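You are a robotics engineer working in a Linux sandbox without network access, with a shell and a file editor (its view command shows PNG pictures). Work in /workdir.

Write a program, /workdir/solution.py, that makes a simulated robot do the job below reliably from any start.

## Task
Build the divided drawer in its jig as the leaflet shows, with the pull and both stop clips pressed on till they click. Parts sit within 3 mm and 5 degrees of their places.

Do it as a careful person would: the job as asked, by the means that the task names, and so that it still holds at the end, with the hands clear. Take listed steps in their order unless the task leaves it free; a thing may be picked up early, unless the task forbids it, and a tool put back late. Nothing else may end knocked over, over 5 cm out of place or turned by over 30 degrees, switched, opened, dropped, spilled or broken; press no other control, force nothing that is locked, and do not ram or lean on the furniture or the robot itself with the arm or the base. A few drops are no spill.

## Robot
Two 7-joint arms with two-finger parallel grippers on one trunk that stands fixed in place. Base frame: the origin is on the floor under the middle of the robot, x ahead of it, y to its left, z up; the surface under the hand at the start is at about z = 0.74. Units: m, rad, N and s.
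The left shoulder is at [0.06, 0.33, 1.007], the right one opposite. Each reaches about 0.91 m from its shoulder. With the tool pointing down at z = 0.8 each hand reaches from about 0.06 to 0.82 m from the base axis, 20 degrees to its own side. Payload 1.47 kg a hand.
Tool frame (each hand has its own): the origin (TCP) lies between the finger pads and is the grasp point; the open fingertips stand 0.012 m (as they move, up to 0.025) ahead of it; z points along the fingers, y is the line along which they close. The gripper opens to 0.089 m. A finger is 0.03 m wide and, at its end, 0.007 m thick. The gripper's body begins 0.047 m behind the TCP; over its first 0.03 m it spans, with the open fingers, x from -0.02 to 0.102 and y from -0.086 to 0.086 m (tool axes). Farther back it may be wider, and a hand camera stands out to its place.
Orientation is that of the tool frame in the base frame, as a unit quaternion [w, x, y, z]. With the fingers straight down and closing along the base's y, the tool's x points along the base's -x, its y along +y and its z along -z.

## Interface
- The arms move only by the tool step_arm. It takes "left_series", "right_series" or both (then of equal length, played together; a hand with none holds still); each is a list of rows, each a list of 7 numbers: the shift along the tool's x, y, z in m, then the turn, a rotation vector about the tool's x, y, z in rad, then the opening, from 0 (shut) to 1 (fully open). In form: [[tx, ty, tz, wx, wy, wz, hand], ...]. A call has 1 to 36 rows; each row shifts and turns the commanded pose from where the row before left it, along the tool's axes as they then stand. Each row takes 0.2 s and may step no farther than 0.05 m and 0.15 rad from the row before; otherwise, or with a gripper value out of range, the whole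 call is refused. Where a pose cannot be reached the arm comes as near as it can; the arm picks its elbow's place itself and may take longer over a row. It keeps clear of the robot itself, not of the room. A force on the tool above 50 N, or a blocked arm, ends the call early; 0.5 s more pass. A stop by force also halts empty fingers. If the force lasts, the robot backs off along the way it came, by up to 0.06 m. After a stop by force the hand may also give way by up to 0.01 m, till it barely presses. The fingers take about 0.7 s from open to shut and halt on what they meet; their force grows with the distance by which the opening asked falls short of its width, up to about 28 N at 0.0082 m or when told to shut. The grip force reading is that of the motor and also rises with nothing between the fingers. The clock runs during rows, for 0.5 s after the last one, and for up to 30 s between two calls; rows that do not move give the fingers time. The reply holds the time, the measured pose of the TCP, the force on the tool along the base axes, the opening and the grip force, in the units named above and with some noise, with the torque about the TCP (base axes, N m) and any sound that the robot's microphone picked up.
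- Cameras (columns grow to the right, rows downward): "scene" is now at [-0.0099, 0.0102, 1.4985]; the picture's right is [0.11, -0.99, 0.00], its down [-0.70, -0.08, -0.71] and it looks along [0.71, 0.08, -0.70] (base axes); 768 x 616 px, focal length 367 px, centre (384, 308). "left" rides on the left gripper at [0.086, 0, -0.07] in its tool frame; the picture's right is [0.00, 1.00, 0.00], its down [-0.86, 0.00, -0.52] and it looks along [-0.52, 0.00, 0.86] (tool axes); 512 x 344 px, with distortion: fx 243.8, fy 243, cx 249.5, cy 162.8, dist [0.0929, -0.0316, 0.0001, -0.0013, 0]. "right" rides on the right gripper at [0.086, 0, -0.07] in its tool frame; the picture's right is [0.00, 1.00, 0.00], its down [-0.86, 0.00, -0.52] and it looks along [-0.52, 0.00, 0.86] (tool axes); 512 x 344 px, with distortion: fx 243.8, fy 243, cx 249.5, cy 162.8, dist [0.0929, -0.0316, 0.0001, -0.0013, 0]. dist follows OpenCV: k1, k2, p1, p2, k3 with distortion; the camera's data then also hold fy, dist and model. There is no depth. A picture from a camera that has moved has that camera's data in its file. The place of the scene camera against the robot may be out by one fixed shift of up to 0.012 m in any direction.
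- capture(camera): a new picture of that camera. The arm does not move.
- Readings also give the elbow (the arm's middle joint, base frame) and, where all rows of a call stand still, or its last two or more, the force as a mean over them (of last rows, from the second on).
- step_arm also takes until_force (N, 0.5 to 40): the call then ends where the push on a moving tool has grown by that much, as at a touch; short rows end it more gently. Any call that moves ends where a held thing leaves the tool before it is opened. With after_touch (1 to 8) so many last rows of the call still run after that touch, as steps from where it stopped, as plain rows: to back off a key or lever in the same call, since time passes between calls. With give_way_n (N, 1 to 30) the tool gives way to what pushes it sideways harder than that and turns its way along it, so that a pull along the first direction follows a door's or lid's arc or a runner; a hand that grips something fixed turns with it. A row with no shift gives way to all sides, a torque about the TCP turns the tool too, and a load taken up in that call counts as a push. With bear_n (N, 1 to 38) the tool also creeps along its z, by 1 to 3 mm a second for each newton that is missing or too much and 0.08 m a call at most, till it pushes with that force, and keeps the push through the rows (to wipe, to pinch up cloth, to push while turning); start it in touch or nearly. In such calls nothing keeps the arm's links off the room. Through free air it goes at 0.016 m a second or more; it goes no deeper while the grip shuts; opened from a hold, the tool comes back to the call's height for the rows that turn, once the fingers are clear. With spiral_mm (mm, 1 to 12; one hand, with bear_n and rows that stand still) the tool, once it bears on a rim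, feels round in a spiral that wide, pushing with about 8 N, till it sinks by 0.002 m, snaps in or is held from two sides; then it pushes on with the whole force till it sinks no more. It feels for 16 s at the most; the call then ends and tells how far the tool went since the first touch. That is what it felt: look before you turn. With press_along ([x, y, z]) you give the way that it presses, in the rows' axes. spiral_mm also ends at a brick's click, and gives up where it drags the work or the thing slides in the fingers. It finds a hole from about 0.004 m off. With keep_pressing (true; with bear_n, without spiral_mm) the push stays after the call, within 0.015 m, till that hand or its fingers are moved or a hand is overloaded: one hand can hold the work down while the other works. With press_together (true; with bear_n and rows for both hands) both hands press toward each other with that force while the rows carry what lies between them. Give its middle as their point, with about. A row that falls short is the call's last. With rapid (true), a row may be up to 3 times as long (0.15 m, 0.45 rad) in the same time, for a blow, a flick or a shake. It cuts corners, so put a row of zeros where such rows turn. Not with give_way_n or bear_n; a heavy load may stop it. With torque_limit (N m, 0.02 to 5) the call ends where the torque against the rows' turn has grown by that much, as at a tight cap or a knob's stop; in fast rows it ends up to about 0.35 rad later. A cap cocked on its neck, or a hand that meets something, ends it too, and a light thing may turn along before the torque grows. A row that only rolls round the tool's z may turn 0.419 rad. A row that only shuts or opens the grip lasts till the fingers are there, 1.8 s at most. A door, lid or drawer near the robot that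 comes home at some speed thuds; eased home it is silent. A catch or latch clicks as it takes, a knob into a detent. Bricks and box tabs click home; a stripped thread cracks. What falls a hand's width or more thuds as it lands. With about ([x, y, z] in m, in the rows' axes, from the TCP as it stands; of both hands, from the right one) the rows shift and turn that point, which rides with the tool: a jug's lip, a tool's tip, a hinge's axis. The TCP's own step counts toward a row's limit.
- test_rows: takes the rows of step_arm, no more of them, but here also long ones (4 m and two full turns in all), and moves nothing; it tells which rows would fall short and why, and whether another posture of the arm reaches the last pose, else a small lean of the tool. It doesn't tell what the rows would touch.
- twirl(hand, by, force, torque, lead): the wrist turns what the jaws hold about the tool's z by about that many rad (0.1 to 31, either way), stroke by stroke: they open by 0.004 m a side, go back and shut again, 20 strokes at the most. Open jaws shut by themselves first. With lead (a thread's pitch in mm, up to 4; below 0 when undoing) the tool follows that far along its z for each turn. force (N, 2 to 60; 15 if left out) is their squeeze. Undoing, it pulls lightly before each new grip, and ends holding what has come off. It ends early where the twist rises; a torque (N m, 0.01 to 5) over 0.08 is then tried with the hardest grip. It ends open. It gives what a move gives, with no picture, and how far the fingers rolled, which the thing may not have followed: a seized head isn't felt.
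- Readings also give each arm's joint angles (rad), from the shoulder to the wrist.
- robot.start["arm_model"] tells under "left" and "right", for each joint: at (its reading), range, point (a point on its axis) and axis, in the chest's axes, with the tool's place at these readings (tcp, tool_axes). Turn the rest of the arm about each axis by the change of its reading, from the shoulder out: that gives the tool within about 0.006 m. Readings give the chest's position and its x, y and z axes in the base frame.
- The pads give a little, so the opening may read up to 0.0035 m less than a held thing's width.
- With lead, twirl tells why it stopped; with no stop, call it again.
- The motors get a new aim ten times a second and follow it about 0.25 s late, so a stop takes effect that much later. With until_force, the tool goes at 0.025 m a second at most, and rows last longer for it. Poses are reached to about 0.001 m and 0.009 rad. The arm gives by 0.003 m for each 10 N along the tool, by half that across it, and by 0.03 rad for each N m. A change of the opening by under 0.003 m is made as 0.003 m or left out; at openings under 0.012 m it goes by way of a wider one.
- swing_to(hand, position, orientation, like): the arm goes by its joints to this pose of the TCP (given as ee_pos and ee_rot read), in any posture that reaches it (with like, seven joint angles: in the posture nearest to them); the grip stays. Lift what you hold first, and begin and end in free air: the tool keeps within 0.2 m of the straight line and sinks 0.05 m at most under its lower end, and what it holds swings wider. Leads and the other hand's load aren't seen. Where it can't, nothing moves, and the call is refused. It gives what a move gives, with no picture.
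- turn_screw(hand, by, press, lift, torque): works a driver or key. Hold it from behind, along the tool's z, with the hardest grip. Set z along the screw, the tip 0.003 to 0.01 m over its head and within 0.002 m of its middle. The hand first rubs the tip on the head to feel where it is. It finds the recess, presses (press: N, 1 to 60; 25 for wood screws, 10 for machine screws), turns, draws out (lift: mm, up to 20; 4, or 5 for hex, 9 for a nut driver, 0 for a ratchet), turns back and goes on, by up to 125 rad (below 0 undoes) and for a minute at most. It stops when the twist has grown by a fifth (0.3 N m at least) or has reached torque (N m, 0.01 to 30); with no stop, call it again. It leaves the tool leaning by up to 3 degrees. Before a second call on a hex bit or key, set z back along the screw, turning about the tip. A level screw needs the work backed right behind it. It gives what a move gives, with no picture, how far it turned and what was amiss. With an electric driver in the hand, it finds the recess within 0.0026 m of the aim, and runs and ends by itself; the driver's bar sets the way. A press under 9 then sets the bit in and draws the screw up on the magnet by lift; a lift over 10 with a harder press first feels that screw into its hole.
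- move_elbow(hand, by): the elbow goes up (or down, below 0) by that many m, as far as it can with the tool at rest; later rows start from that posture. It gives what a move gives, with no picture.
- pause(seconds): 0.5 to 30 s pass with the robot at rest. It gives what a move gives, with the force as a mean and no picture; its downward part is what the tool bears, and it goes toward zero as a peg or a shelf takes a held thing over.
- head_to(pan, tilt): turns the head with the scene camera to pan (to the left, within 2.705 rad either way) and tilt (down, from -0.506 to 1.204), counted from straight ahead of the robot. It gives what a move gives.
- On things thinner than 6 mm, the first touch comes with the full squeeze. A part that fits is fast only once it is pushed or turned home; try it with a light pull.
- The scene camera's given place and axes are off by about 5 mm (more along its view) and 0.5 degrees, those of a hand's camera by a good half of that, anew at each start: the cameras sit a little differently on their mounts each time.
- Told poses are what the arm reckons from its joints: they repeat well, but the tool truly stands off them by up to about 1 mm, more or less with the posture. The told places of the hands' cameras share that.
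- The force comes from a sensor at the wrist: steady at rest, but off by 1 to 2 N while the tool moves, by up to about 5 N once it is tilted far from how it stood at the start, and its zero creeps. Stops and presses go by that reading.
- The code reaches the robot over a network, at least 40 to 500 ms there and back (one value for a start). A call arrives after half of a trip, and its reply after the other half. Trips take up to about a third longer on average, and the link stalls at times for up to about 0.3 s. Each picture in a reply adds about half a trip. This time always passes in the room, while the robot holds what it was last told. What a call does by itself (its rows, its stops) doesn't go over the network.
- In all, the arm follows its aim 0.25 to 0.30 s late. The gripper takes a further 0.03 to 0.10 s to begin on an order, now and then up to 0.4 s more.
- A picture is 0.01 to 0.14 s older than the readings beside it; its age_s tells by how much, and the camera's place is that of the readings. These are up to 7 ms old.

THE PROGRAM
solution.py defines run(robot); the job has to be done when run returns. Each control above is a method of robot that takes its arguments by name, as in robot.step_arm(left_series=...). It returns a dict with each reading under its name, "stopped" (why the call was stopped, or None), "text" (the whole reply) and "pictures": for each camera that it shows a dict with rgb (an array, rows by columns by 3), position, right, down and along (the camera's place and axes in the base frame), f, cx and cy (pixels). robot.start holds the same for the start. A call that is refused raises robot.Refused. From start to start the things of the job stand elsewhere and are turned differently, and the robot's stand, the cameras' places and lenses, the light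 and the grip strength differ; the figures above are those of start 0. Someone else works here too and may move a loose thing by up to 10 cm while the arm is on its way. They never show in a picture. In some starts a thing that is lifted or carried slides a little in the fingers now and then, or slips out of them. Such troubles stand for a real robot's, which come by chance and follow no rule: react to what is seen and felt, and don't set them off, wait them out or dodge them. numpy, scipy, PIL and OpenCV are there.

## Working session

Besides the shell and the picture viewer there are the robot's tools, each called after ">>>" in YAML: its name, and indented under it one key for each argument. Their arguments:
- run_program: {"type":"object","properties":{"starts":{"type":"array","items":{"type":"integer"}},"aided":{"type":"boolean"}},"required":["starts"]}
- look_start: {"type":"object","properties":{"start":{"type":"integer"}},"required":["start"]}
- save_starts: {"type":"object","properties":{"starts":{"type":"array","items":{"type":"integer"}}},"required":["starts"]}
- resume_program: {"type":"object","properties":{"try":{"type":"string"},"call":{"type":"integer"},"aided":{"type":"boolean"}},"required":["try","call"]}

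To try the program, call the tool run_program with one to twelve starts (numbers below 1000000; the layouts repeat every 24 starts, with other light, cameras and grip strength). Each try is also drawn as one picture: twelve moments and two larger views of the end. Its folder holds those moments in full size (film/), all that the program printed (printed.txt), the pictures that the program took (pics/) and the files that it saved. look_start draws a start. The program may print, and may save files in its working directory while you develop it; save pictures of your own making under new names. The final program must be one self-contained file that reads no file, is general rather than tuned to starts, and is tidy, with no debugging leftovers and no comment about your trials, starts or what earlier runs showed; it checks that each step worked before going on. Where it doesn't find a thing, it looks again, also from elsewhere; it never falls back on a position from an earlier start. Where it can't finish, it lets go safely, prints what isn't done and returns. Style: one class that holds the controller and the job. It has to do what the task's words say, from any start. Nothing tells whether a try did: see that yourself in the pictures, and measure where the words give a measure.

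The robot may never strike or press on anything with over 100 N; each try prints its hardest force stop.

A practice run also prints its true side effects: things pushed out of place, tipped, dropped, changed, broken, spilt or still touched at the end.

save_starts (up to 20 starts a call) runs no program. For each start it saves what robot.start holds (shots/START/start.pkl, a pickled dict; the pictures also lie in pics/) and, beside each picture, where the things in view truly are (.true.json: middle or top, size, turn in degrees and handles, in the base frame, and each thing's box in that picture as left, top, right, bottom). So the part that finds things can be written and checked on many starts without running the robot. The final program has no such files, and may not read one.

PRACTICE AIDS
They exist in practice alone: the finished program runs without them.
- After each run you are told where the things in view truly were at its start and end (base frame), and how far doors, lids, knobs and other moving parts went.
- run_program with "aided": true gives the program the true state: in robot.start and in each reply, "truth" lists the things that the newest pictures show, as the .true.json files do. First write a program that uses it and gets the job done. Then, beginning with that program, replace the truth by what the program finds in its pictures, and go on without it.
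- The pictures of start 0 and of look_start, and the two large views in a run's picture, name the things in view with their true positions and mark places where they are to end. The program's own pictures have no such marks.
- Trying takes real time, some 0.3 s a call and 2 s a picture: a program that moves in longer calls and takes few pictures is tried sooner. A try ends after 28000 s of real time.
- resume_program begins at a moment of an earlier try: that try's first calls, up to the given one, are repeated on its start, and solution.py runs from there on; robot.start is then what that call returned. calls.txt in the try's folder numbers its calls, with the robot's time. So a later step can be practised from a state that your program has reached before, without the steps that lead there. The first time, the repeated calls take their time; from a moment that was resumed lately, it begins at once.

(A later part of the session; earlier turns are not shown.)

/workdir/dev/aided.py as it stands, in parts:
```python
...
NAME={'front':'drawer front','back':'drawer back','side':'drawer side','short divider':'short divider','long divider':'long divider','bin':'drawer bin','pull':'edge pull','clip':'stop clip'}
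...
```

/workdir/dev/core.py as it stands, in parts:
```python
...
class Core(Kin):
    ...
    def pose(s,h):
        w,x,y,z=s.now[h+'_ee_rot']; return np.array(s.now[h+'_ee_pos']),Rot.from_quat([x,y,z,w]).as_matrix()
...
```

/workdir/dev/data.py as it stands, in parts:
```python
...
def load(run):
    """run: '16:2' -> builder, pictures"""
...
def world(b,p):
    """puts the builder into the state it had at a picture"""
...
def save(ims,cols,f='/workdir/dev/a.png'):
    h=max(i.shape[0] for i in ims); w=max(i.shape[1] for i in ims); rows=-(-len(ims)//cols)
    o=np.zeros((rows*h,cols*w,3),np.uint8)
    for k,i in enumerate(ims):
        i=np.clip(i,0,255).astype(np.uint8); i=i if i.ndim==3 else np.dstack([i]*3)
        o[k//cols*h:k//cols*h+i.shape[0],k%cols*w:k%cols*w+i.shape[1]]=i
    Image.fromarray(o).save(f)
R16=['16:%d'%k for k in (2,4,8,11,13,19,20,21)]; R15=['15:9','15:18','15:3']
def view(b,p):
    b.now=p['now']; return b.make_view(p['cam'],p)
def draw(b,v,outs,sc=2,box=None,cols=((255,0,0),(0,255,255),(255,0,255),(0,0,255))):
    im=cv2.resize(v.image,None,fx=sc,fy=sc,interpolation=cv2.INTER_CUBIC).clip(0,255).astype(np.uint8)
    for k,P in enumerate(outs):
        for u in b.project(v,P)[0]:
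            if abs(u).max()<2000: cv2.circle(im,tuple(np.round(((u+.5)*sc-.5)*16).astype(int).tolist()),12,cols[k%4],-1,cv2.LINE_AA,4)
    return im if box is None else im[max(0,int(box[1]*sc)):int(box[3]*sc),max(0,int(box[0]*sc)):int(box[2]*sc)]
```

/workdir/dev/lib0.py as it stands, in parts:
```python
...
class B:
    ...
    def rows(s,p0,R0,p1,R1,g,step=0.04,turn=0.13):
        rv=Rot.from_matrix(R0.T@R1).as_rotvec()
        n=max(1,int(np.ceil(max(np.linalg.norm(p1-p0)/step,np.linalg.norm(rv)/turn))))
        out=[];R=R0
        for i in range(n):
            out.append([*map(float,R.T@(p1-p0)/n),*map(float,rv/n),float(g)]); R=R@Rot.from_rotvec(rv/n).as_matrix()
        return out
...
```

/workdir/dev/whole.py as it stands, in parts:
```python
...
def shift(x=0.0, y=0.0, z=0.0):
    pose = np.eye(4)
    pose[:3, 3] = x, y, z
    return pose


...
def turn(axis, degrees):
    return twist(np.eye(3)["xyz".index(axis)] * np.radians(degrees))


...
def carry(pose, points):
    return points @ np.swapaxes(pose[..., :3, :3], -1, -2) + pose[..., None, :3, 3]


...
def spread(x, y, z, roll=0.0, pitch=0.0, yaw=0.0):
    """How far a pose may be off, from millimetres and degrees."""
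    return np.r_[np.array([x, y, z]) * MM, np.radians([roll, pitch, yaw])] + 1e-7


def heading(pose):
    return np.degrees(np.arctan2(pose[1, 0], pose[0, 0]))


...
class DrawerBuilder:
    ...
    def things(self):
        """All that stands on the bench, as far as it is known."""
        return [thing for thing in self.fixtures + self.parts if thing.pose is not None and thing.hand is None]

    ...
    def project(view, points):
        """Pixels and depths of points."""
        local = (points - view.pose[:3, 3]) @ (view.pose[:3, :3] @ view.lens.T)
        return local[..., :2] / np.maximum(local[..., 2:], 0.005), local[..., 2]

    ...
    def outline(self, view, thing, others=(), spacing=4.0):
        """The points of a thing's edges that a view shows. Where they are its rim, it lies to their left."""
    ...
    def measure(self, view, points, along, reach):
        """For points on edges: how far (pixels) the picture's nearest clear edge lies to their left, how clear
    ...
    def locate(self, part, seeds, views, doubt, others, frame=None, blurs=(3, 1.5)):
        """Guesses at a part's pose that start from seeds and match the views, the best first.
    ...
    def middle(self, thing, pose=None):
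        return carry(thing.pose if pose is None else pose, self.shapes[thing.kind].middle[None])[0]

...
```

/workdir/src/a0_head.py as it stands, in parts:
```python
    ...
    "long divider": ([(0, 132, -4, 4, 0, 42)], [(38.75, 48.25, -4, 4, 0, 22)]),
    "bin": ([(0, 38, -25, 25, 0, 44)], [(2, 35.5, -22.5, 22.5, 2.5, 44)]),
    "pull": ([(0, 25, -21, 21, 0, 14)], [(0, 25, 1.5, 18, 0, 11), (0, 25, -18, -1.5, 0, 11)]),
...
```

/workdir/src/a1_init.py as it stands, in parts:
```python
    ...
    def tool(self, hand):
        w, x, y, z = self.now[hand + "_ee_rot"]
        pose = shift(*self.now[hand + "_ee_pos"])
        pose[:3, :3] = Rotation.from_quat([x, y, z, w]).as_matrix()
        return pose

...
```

```bash
cd /workdir/dev; cat > t.py <<'E'
from data import *
from aided import NAME
np.set_printoptions(precision=1)
out={}
for r in sys.argv[2:] or R16+R15:
    b,P=load(r)
    for i,p in enumerate(P):
        w=p['tag'].split(' ',1)
        if w[0] not in sys.argv[1].split(',') or len(w)<2: continue
        world(b,p); q=next(q for q in b.parts if q.name==w[1]); v=view(b,p)
        T=v.tool@q.grip if q.hand else q.pose; c=b.middle(q,T)
        L=[t for t in p['truth'] if t['name']==NAME[q.kind]]
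        if not L: continue
        t=min(L,key=lambda t:norm(t['centre']-c)); others=[o for o in b.things() if o is not q]
        if q.hand:
            F=shift(*v.tool[:3,3])@turn('z',heading(T)); F=F@turn('z',90*(abs(F[:3,1]@v.tool[:3,1])<.7))
            g=b.locate(q,[T],[v],spread(.7,.3,6,0,3,0),(),F)[0]
            e=(b.middle(g)-t['centre'])@F[:3,:3]*1e3; d=(c-t['centre'])@F[:3,:3]*1e3
            print(r,i,w[0],q.name,'%.2f'%g.score,'was',d,'now',e,'tilt',t['tilt'],'%.1f'%np.degrees(np.arccos(g.pose[2,2])))
        else:
            g=b.locate(q,[T],[v],spread(3,3,0,0,0,2),others)[0]; F=turn('z',heading(T))
            e=(b.middle(g)-t['centre'])@F[:3,:3]*1e3
            f=b.locate(q,[T@shift(.012,.02)@turn('z',20*(q.kind not in PANELS))],[v],spread(3,3,0,0,0,2),others)[0]
            print(r,i,w[0],q.name,'%.2f %.2f'%(g.score,f.score),e,'%.1f'%((heading(g.pose)-t['yaw']+90)%180-90))
E
(python3 t.py at 16:2 16:4 16:8 16:11 16:13 15:3 > o1.txt 2>&1 &  python3 t.py at 16:19 16:20 16:21 15:9 15:18 > o2.txt 2>&1; wait); cat > agg.py <<'E'
import sys,re,numpy as np
np.set_printoptions(precision=2,suppress=True,linewidth=200)
D={}
for l in open('o1.txt').readlines()+open('o2.txt').readlines():
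    m=re.match(r'(\S+ \d+) \w+ ([a-z ]+) (.*)',l)
    if not m: print(l); continue
    k=m[2].split()[-1] if 'divider' not in m[2] else m[2].split()[1]
    D.setdefault(k,[]).append((m[1],[float(x) for x in re.findall(r'-?\d+\.?\d*',m[3])]))
for k,v in D.items():
    A=np.array([x for _,x in v]); print(k,len(A),'\n  min',A.min(0),'\n  med',np.median(A,0),'\n  max',A.max(0),'\n  sd ',A.std(0),'low',[v[i][0] for i in np.argsort(A[:,0])[:3]])
E
python3 agg.py
```

```text
back 12 
  min [ 1.    0.35 -0.8  -1.4  -0.   -0.1 ] 
  med [ 1.13  0.39  0.15 -0.35  0.    0.  ] 
  max [ 1.36  0.44  1.1   0.7  -0.    0.1 ] 
  sd  [0.11 0.03 0.61 0.68 0.   0.08] low ['16:20 31', '16:4 31', '16:21 31']
front 12 
  min [ 1.88  0.28 -0.3  -1.   -0.   -0.1 ] 
  med [2.   0.34 0.5  0.25 0.   0.  ] 
  max [ 2.12  0.47  1.4   1.1  -0.    0.1 ] 
  sd  [0.07 0.05 0.66 0.55 0.   0.05] low ['16:4 35', '15:3 19', '16:8 41']
side 22 
  min [ 0.97  0.   -1.1  -0.8   0.5  -0.1 ] 
  med [ 1.21  0.26  0.55 -0.1   0.5   0.  ] 
  max [ 1.36  0.71  1.7   0.8   0.5  -0.  ] 
  sd  [0.11 0.16 0.67 0.43 0.   0.05] low ['15:18 26', '16:8 49', '16:13 45']
short 23 
  min [ 1.27 -0.01 -1.3  -0.8  -0.   -0.1 ] 
  med [ 1.49  0.21 -0.2   0.1   0.   -0.1 ] 
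  max [ 1.66  1.36  0.7   1.1  -0.    0.1 ] 
  sd  [0.12 0.51 0.51 0.49 0.   0.06] low ['15:18 34', '16:19 50', '15:9 34']
long 24 
  min [ 1.29  0.8  -1.8  -0.6   0.   -0.4 ] 
  med [ 1.54  1.52 -0.35  0.2   0.    0.  ] 
  max [1.7  1.64 3.9  1.4  0.   0.1 ] 
  sd  [0.11 0.21 1.14 0.56 0.   0.1 ] low ['16:21 55', '16:2 54', '16:20 55']
bin 35 
  min [ 1.03 -0.21 -1.5  -2.3  -0.   -0.6 ] 
  med [ 1.65  0.18 -0.2   0.3   0.   -0.1 ] 
  max [ 2.73  2.74  1.    3.9  -0.    0.6 ] 
  sd  [0.43 0.93 0.55 1.64 0.   0.28] low ['16:21 71', '16:19 79', '16:8 75']
pull 10 
  min [ 0.89 -0.16 -1.5  -1.1   0.   -0.2 ] 
  med [ 1.01  0.08 -0.75  0.1   0.    0.25] 
  max [1.37 0.42 1.1  0.8  0.   0.9 ] 
  sd  [0.16 0.14 0.77 0.63 0.   0.31] low ['15:3 59', '16:2 76', '15:9 60']
clip 42 
  min [ 0.92  0.07 -2.3  -2.2  -0.   -1.5 ] 
  med [ 1.78  0.88 -0.1  -0.05  0.   -0.2 ] 
  max [2.28 2.25 1.4  2.   1.4  0.5 ] 
  sd  [0.31 0.52 0.63 0.85 0.23 0.44] low ['16:21 82', '15:9 64', '16:21 83']
```

```bash
cd /workdir/dev; grep -h " bin " o1.txt o2.txt | sed 's/  */ /g' | awk '{print}' | sort -k6,6 | head -36 | cut -c1-70 | column -c 200; cat > t2.py <<'E'
from data import *
from aided import NAME
ims=[]
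for a in sys.argv[1:]:
    r,i=a.split('/'); b,P=load(r); p=P[int(i)]; w=p['tag'].split(' ',1)
    world(b,p); q=next(q for q in b.parts if q.name==w[1]); v=view(b,p); T=v.tool@q.grip if q.hand else q.pose
    t=min([t for t in p['truth'] if t['name']==NAME[q.kind]],key=lambda t:norm(t['centre']-b.middle(q,T))); others=[o for o in b.things() if o is not q]
    U=shift(*t['centre']-b.middle(q,T))@T
    if q.hand:
        F=shift(*v.tool[:3,3])@turn('z',heading(T)); F=F@turn('z',90*(abs(F[:3,1]@v.tool[:3,1])<.7))
        g=b.locate(q,[T],[v],spread(.7,.3,6,0,3,0),(),F)[0]
    else: g=b.locate(q,[T],[v],spread(3,3,0,0,0,2),others)[0]
    o=b.outline(v,Record(kind=q.kind,pose=U),others,5).points; u=b.project(v,o)[0].mean(0); u=np.clip(u,(125,100),(387,244))
    ims.append(draw(b,v,[o,b.outline(v,g,others,5).points],2,(u[0]-125,u[1]-100,u[0]+125,u[1]+100)))
save(ims,3)
E
```

```text
bash: column: command not found
```

```bash
cd /workdir/dev; grep -h " bin " o1.txt o2.txt | sed 's/  */ /g; s/ at / /; s/ bin//' | sort -k3,3 | paste - - - 
```

```text
15:3 55 blue 1.60 0.12 [ 0.7 3.6 -0. ] 0.0	15:9 54 blue 2.51 2.51 [-0.1 0.6 0. ] 0.3	15:9 56 blue 1.44 -0.02 [-0.3 0.1 -0. ] -0.6
16:11 77 blue 2.64 2.65 [-0.4 -0.4 -0. ] -0.3	16:11 79 blue 1.51 -0.03 [-0.7 -1.9 -0. ] -0.4	16:13 80 blue 1.95 1.95 [-0.8 -0. -0. ] -0.2
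16:13 82 blue 1.45 0.08 [-0.3 1.7 0. ] -0.0	16:19 77 blue 2.53 1.42 [-0.8 0.2 0. ] -0.1	16:19 79 blue 1.27 -0.00 [ 0.2 -1.3 0. ] 0.0
16:2 71 blue 1.70 -0.21 [-0.2 1. -0. ] -0.2	16:20 71 blue 1.63 0.66 [-0.4 3.3 -0. ] 0.6	16:21 71 blue 1.03 0.18 [-0.4 1.5 0. ] -0.1
16:8 79 blue 1.56 0.06 [ 0.5 3.9 -0. ] 0.4	15:3 47 green 1.76 0.07 [ 0.5 3.7 -0. ] -0.5	15:9 46 green 1.76 -0.17 [-0.5 -0.6 -0. ] -0.1
16:11 69 green 2.18 1.33 [-0.4 0.1 -0. ] -0.0	16:13 70 green 2.73 2.74 [-1.5 -0.2 -0. ] 0.4	16:13 72 green 1.72 0.14 [-0.3 -1.9 0. ] -0.1
16:19 67 green 1.92 -0.14 [ 0.4 -0. -0. ] -0.2	16:19 69 green 1.64 -0.02 [0.1 1.1 0. ] 0.0	16:2 62 green 1.66 0.52 [ 0.5 -2.3 -0. ] 0.3
16:20 63 green 1.89 0.23 [-0.2 0.3 0. ] -0.3	16:21 63 green 1.61 0.24 [-0.2 2.2 0. ] -0.4	16:4 73 green 2.68 2.68 [-1.4 0.4 0. ] -0.2
16:8 69 green 2.55 2.55 [-0. -0.3 -0. ] -0.2	16:8 71 green 1.37 0.27 [-0.3 0.8 -0. ] 0.1	15:3 51 yellow 1.65 0.17 [ 0.4 2.6 -0. ] 0.4
15:9 50 yellow 1.60 0.48 [-0.1 -1.5 0. ] -0.0	16:11 73 yellow 1.62 0.70 [ 0.8 1.5 -0. ] 0.1	16:13 76 yellow 1.89 0.73 [-0.3 -1. 0. ] -0.3
16:19 73 yellow 1.61 -0.02 [ 0.3 0.5 -0. ] 0.1	16:2 66 yellow 1.43 0.14 [ 0.2 1.3 -0. ] -0.2	16:20 67 yellow 1.68 0.62 [ 0.1 -1. 0. ] 0.1
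16:21 67 yellow 1.44 0.06 [ 0.5 -0.6 -0. ] 0.4	16:8 75 yellow 1.28 -0.09 [ 1. 3. -0.] -0.2	
```

```bash
cd /workdir/dev; python3 t2.py 16:8/79 16:20/71 16:8/75 16:2/62 16:21/63 16:21/71
```

```text
(no output)
```

View /workdir/dev/a.png

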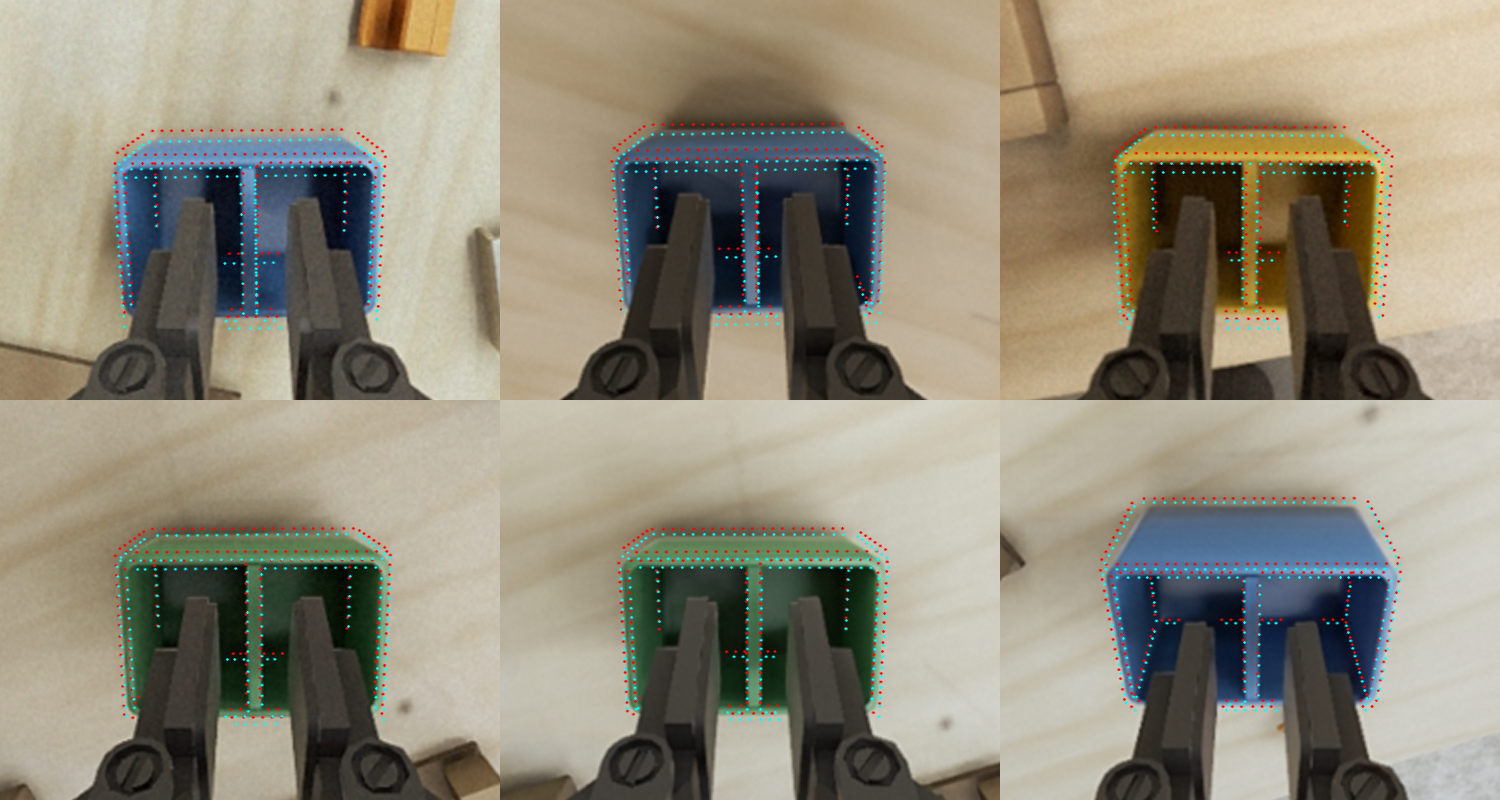

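```bash
cd /workdir/dev; cat > edges.py <<'E'
from data import *
from aided import NAME
np.set_printoptions(precision=1)
kind=sys.argv[1]; rows={}
for r in R16+R15:
    b,P=load(r); E=b.shapes[kind].edges
    for p in P:
        w=p['tag'].split(' ',1)
        if w[0] not in('at','loose','done') or len(w)<2: continue
        world(b,p); q=next(q for q in b.parts if q.name==w[1])
        if q.kind!=kind or q.pose is None: continue
        L=[t for t in p['truth'] if t['name']==NAME[q.kind]]
        if not L: continue
        t=min(L,key=lambda t:norm(t['centre']-b.middle(q)))
        if norm(t['centre']-b.middle(q))>.002: continue
        v=view(b,p); o=b.outline(v,q,[x for x in b.things() if x is not q],2)
        if len(o.points)<20: continue
        m,c,g=b.measure(v,o.points,o.along,3); Lp=carry(inv(q.pose),o.points); g=g@q.pose[:3,:3]; A=np.abs(o.along@q.pose[:3,:3]).argmax(1)
        D={}
        for lp,mm,cc,gg,a in zip(Lp,m,c,g,A):
            sg=np.where(lp<0,-1,1); sg[2]=1
            if kind not in SYMMETRIC: sg[1]=1
            k=np.round(lp*sg*1e3,1); k[a]=np.nan; D.setdefault(str(k),[]).append((mm,cc,*(gg*sg*MM)))
        for k,x in D.items():
            if len(x)>4: rows.setdefault(k,[]).append(np.median(x,0))
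for k,x in sorted(rows.items()):
    x=np.array(x)
    if len(x)<8: continue
    s=least_squares(lambda d:np.r_[(x[:,2:]@d-x[:,0])*x[:,1],.3*d],np.zeros(3),loss='soft_l1',f_scale=.3)
    print(k,len(x),'clar %.2f'%x[:,1].mean(),s.x,'res %.2f'%np.median(abs(x[:,2:]@s.x-x[:,0])))
E
python3 edges.py bin & python3 edges.py clip > o1.txt; wait; echo; cat o1.txt
```

```text
[ 2.  22.5  nan] 85 clar 0.95 [-0.2 -0.2  0. ] res 0.39
[ 2. nan 44.] 127 clar 0.99 [-0.   0.  -0.4] res 0.59
[ nan 22.5  2.5] 127 clar 0.84 [ 0.  -0.3 -0.2] res 0.64
[ nan 22.5 44. ] 127 clar 0.99 [ 0.  -0.1  0.3] res 0.48
[2.  nan 2.5] 85 clar 0.94 [0.  0.  2.2] res 0.45
[35.5  nan  2.5] 127 clar 0.89 [ 0.1 -0.  -1.1] res 0.46
[35.5  nan 44. ] 127 clar 0.98 [-0.1  0.   0.2] res 0.38
[35.5 22.5  nan] 114 clar 0.94 [0.3 0.1 0. ] res 0.50
[38. 25. nan] 85 clar 0.55 [-0.2 -0.5  0. ] res 0.63
[38. nan  0.] 28 clar 0.83 [-1.2  0.  -3.5] res 0.38
[38. nan 44.] 127 clar 0.95 [-0.4  0.   0.1] res 0.41
[nan 25.  0.] 68 clar 0.83 [ 0.  -0.9 -1.4] res 0.51
[nan 25. 44.] 127 clar 0.93 [ 0.  -0.3  0.3] res 0.36

[ nan  8.5 -0. ] 38 clar 0.95 [0.  0.2 0.2] res 0.49
[ nan  8.5 11. ] 29 clar 0.92 [ 0.  -0.4 -0.4] res 0.51
[ nan 11.5  0. ] 72 clar 0.96 [ 0.  -0.7  0.4] res 0.41
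[ nan 11.5 -0. ] 43 clar 0.96 [ 0.  -0.7  0.5] res 0.57
[ nan 11.5 14. ] 75 clar 0.89 [ 0.  -0.3  0. ] res 0.52
[12.   8.5  nan] 67 clar 0.96 [-0.1  0.5  0. ] res 0.25
[12.  11.5  nan] 79 clar 0.95 [-0.2 -0.3  0. ] res 0.22
[12.  4. nan] 75 clar 0.95 [-0.2 -0.   0. ] res 0.23
[12. nan 11.] 39 clar 0.96 [-0.1 -0.   0.1] res 0.34
[12. nan 14.] 38 clar 0.95 [ 0.   0.  -0.2] res 0.29
[12. nan 28.] 21 clar 0.98 [-0.1  0.  -0.1] res 0.23
[nan  4. 28.] 72 clar 0.93 [ 0.  -0.1 -0.1] res 0.46
[nan 8.5 0. ] 61 clar 0.96 [0.  0.3 0.3] res 0.46
```

```bash
cd /workdir; python3 - <<'E'
p='src/a0_head.py'; s=open(p).read()
s=s.replace('"bin": ([(0, 38, -25, 25, 0, 44)], [(2, 35.5, -22.5, 22.5, 2.5, 44)]),','"bin": ([(0, 37.7, -24.8, 24.8, 3, 44), (0, 35.5, -22.5, 22.5, 0, 3)], [(2, 35.5, -22.5, 22.5, 3, 44)]),')
open(p,'w').write(s)
E
cd dev; (python3 t.py at 16:2 16:4 16:8 16:11 16:13 15:3 > o1.txt 2>&1 &  python3 t.py at 16:19 16:20 16:21 15:9 15:18 > o2.txt 2>&1; wait); python3 agg.py | grep -A4 ^bin;  (python3 t.py held,seat 16:2 16:4 16:8 16:11 16:13 15:3 > o1.txt 2>&1 &  python3 t.py held,seat 16:19 16:20 16:21 15:9 15:18 > o2.txt 2>&1; wait); python3 agg.py
```

```text
bin 35 
  min [ 1.34 -0.21 -1.4  -1.7  -0.   -0.6 ] 
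  med [ 1.97  0.27 -0.2   0.    0.   -0.1 ] 
  max [ 2.72  2.72  1.    3.7  -0.    0.5 ] 
  sd  [0.33 0.99 0.52 1.24 0.   0.28] low ['16:21 71', '16:19 79', '16:8 75']
back 22 
  min [ 0.59 -0.8  -0.8  -0.9  -0.8  -0.9  -1.5   0.    0.  ] 
  med [ 0.81  0.25 -0.1   0.    0.4  -0.1   0.2   8.    8.  ] 
  max [ 1.05  2.5   1.1   6.2   2.2   0.9   1.1  18.   18.1 ] 
  sd  [0.12 0.81 0.62 1.91 0.86 0.56 0.6  7.25 7.16] low ['16:8 38', '15:18 15', '16:21 32']
front 22 
  min [ 1.19 -2.   -1.1  -1.   -1.2  -0.6  -1.5   0.    0.1 ] 
  med [ 1.71 -0.4   0.3  -0.1  -0.25  0.15  0.05  0.    0.1 ] 
  max [1.86 1.4  1.4  4.   1.4  1.5  0.7  1.   0.8 ] 
  sd  [0.16 0.82 0.71 0.91 0.72 0.67 0.49 0.39 0.2 ] low ['16:8 43', '16:8 42', '16:21 37']
side 44 
  min [ 0.65 -1.2  -1.4  -1.6  -1.4  -1.4  -2.5   0.    0.  ] 
  med [ 0.89 -0.1   0.   -0.5   0.3   0.   -0.55  0.    0.8 ] 
  max [1.38 1.4  1.1  4.5  1.7  1.1  1.9  1.   2.7 ] 
  sd  [0.2  0.66 0.51 0.96 0.72 0.51 0.98 0.21 0.49] low ['15:9 27', '16:8 46', '15:9 28']
short 44 
  min [ 1.18 -1.2  -1.6  -1.   -2.6  -1.6  -5.4   0.    0.1 ] 
  med [ 1.4  -0.1   0.25  0.   -0.6   0.2  -1.45  0.    0.6 ] 
  max [ 1.68  1.4   1.1  15.3   0.9   1.1   0.4   0.    2.9 ] 
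  sd  [0.11 0.66 0.61 2.43 0.78 0.64 1.27 0.   0.73] low ['16:20 53', '15:3 37', '16:4 58']
long 40 
  min [ 0.66 -2.8  -1.2  -1.2  -3.6  -1.4  -9.5   0.    0.1 ] 
  med [ 1.19 -0.45  0.1  -0.1  -0.6   0.   -5.4   0.    0.8 ] 
  max [1.41 0.9  1.4  5.7  1.1  1.3  0.7  1.   3.7 ] 
  sd  [0.19 0.71 0.78 1.06 0.93 0.79 2.24 0.26 0.94] low ['16:19 60', '16:19 61', '15:3 40']
bin 57 
  min [   0.02   -1.7  -514.1    -3.7    -5.5  -514.5    -4.4     0.      0.1 ] 
  med [ 1.45  0.    0.   -0.1  -0.2   0.   -0.7   0.    0.4 ] 
  max [  2.33  10.2    1.7  105.3   33.     1.7   79.7    4.     9.9 ] 
  sd  [ 0.36  2.11 94.58 17.25  4.83 94.56 14.64  0.53  1.51] low ['15:3 49', '15:3 48', '16:21 72']
pull 19 
  min [ 0.72 -1.9  -0.8  -1.   -2.1  -0.9  -2.9   0.    0.3 ] 
  med [ 0.86 -0.1   0.2   0.   -0.8   0.2  -0.5   0.    1.  ] 
  max [1.19 0.7  0.8  2.8  0.1  0.7  2.6  1.   2.2 ] 
  sd  [0.12 0.51 0.41 0.82 0.58 0.4  1.3  0.31 0.46] low ['16:20 76', '16:20 77', '16:21 76']
clip 51 
  min [ 0.68 -1.2  -1.2  -1.5  -3.   -1.1  -5.    0.    0.1 ] 
  med [ 1.4  0.5  0.   0.  -0.1  0.  -1.9  0.   1.1] 
  max [  1.99   2.     0.7    1.2    2.6    0.8    0.8  119.   123.5 ] 
  sd  [ 0.29  0.75  0.47  0.47  1.35  0.51  1.54 37.22 37.5 ] low ['16:21 86', '16:21 84', '16:13 97']
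```

```bash
cd /workdir/dev; cat > agg2.py <<'E'
import sys,re,numpy as np
np.set_printoptions(precision=1,suppress=True,linewidth=200)
D={}; prev=None
for l in open('o1.txt').readlines()+open('o2.txt').readlines():
    m=re.match(r'(\S+ \d+) (\w+) ([a-z ]+) (.*)',l); x=np.array([float(x) for x in re.findall(r'-?\d+\.?\d*',m[4])])
    k=m[3].split()[-1] if 'divider' not in m[3] else m[3].split()[1]
    if m[2]=='seat' and prev and prev[0]==m[3]: D.setdefault(k,[]).append((x-prev[1])[[4,6,8]])
    prev=(m[3],x) if m[2]=='held' else None
    if abs(x[1:4]).max()>3.5: print(l.strip())
for k,v in D.items(): v=np.array(v); print(k,len(v),'sd',v.std(0),'max',abs(v).max(0))
E
python3 agg2.py | sed 's/  */ /g'
```

```text
16:2 31 held back 0.78 was [-0.1 -0.2 5.4] now [ 1.2 -0.1 -0.1] tilt 3 2.7
16:2 47 held right short divider 1.44 was [-0.5 0.6 15.3] now [-1.1 0.6 0. ] tilt 0 0.7
16:4 32 held back 0.99 was [-0.5 0.2 6.2] now [-0.8 0.2 0.6] tilt 0 0.5
16:8 58 held left short divider 1.35 was [0.1 0.9 5.3] now [-0.9 0.9 -2. ] tilt 0 0.1
16:13 58 held far long divider 1.00 was [-2.8 -0.3 5.7] now [-3.6 -0.5 -5.3] tilt 1 1.3
16:13 71 held green bin 1.35 was [-0.9 -0.6 -3.7] now [-1.1 -0.4 -1.8] tilt 4 3.2
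15:3 48 held green bin 0.06 was [ 9.7 -513.8 105.3] now [ 11.6 -513.3 79.7] tilt 0 2.2
15:3 49 seat green bin 0.02 was [ 10.2 -514.1 79.8] now [ 33. -514.5 77.4] tilt 0 9.9
16:19 35 held front 1.78 was [-0. 1.1 4. ] now [0.4 1.2 0.4] tilt 0 0.1
16:19 43 held right side 0.94 was [-0.1 0.1 4.5] now [ 0.2 0.1 -1.2] tilt 0 0.8
15:9 55 held blue bin 2.33 was [5.4 0.8 0.2] now [-0.9 0.6 -1.7] tilt 0 0.6
back 11 sd [0.5 0.4 0.3] max [0.9 0.7 0.7]
front 11 sd [0.3 0.4 0.1] max [0.6 0.8 0.2]
side 22 sd [0.9 0.9 0.6] max [2. 2.1 1.5]
short 22 sd [0.8 1.7 0.8] max [1.9 5.8 2.4]
long 20 sd [1. 2. 0.6] max [3. 8.5 2. ]
bin 25 sd [4.3 0.9 1.7] max [21.4 2.9 7.7]
pull 9 sd [0.6 0.4 0.3] max [1.1 0.5 0.9]
clip 15 sd [0.6 0.7 0.3] max [1.2 1.9 0.8]
```

```bash
cd /workdir/dev; (python3 t.py at 16:2 16:8 15:3 > o1.txt 2>&1 &  python3 t.py at 16:20 16:21 16:11 16:13 > o2.txt 2>&1; wait); grep -h " bin " o1.txt o2.txt | sed 's/  */ /g; s/ at / /; s/ bin//; s/\[ */ /' | awk '$7>1.5||$7<-1.5{print $1"/"$2,$7}' | tee l.txt | paste -s; python3 t2.py $(cut -d' ' -f1 l.txt | head -6)
```

```text
16:8/79 3.5	16:20/71 2.8	16:21/63 2.	16:21/71 1.6	16:11/79 -1.7	16:13/72 -1.7	16:13/82 3.7
```

View /workdir/dev/a.png

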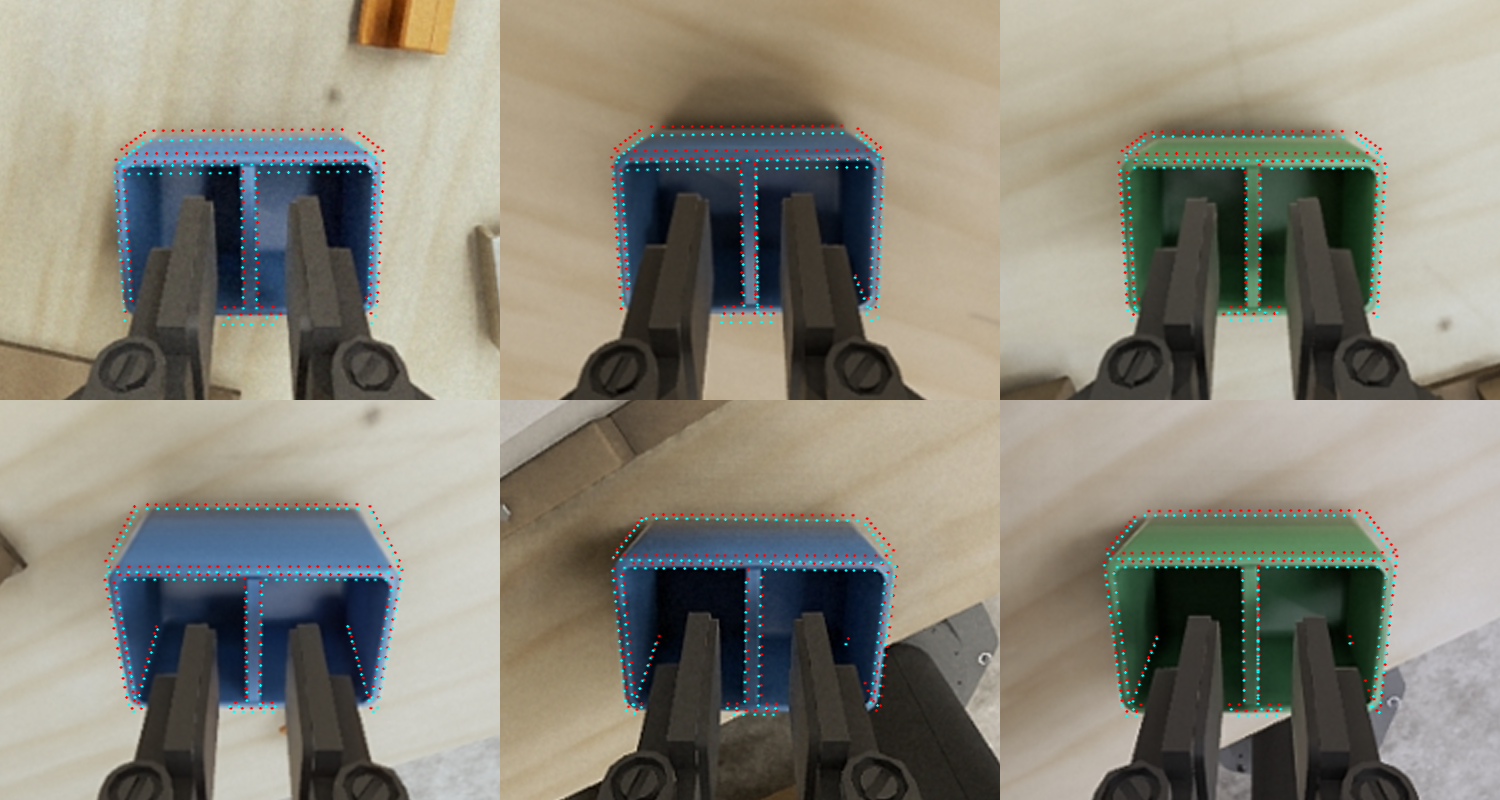

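```bash
cd /workdir/dev; sed -i 's/g=b.locate(q,\[T\],\[v\],spread(3,3,0,0,0,2),others)\[0\]; F/g=b.locate(q,[shift(.002,-.002)@T],[v],spread(4,4,0,0,0,3),others,blurs=(5,3,1.5))[0]; F/' t.py; (python3 t.py loose 16:2 16:4 16:8 16:11 > o1.txt 2>&1 &  python3 t.py loose 16:19 16:20 16:21 16:13 > o2.txt 2>&1; wait); python3 agg.py
```

```text
bin 70 
  min [  0.03  -0.13  -5.   -47.    -0.    -0.6 ] 
  med [ 2.38  2.31 -0.2   0.    0.   -0.1 ] 
  max [ 2.93  2.93  1.7   1.8  -0.    2.6 ] 
  sd  [0.41 0.97 0.9  5.64 0.   0.41] low ['16:4 18', '16:21 20', '16:21 19']
pull 24 
  min [ 0.85 -0.16 -1.2  -1.9  -0.   -0.6 ] 
  med [1.25 0.2  0.2  0.1  0.   0.  ] 
  max [ 1.91  1.74  1.7   1.2  -0.    0.6 ] 
  sd  [0.26 0.45 0.79 0.76 0.   0.36] low ['16:19 23', '16:19 21', '16:4 22']
clip 47 
  min [ 1.01 -0.23 -1.2  -1.6  -0.   -1.4 ] 
  med [ 1.96  0.62  0.2  -0.1   0.    0.1 ] 
  max [ 2.36  1.44  2.    0.9  -0.    2.1 ] 
  sd  [0.3  0.41 0.59 0.62 0.   0.65] low ['16:19 26', '16:21 27', '16:8 29']
```

```bash
cd /workdir/dev; grep -h " bin " o1.txt o2.txt | sed 's/  */ /g; s/ loose / /; s/ bin//; s/\[ */ /' | awk '{print $7}' | sort -n | paste -s -d' '; grep -h " bin " o1.txt o2.txt | sed 's/  */ /g; s/ loose / /; s/ bin//; s/\[ */ /' | awk '{print $4}' | sort -n | head -8| paste -s -d' '
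```

```text
-47. -1.7 -1.5 -1.4 -1.2 -1.1 -1.1 -1. -1. -0.9 -0.9 -0.9 -0.9 -0.7 -0.7 -0.6 -0.6 -0.6 -0.5 -0.5 -0.4 -0.4 -0.4 -0.4 -0.3 -0.3 -0.3 -0.3 -0.1 -0.1 -0.1 -0.1 -0. -0. -0. -0. 0. 0. 0. 0.1 0.1 0.2 0.2 0.2 0.2 0.2 0.3 0.4 0.4 0.4 0.4 0.6 0.7 0.8 0.8 0.8 0.8 0.8 0.9 1. 1.1 1.1 1.1 1.1 1.2 1.2 1.5 1.6 1.8 1.8
0.03 1.53 1.77 1.77 1.79 1.81 1.90 1.93
```

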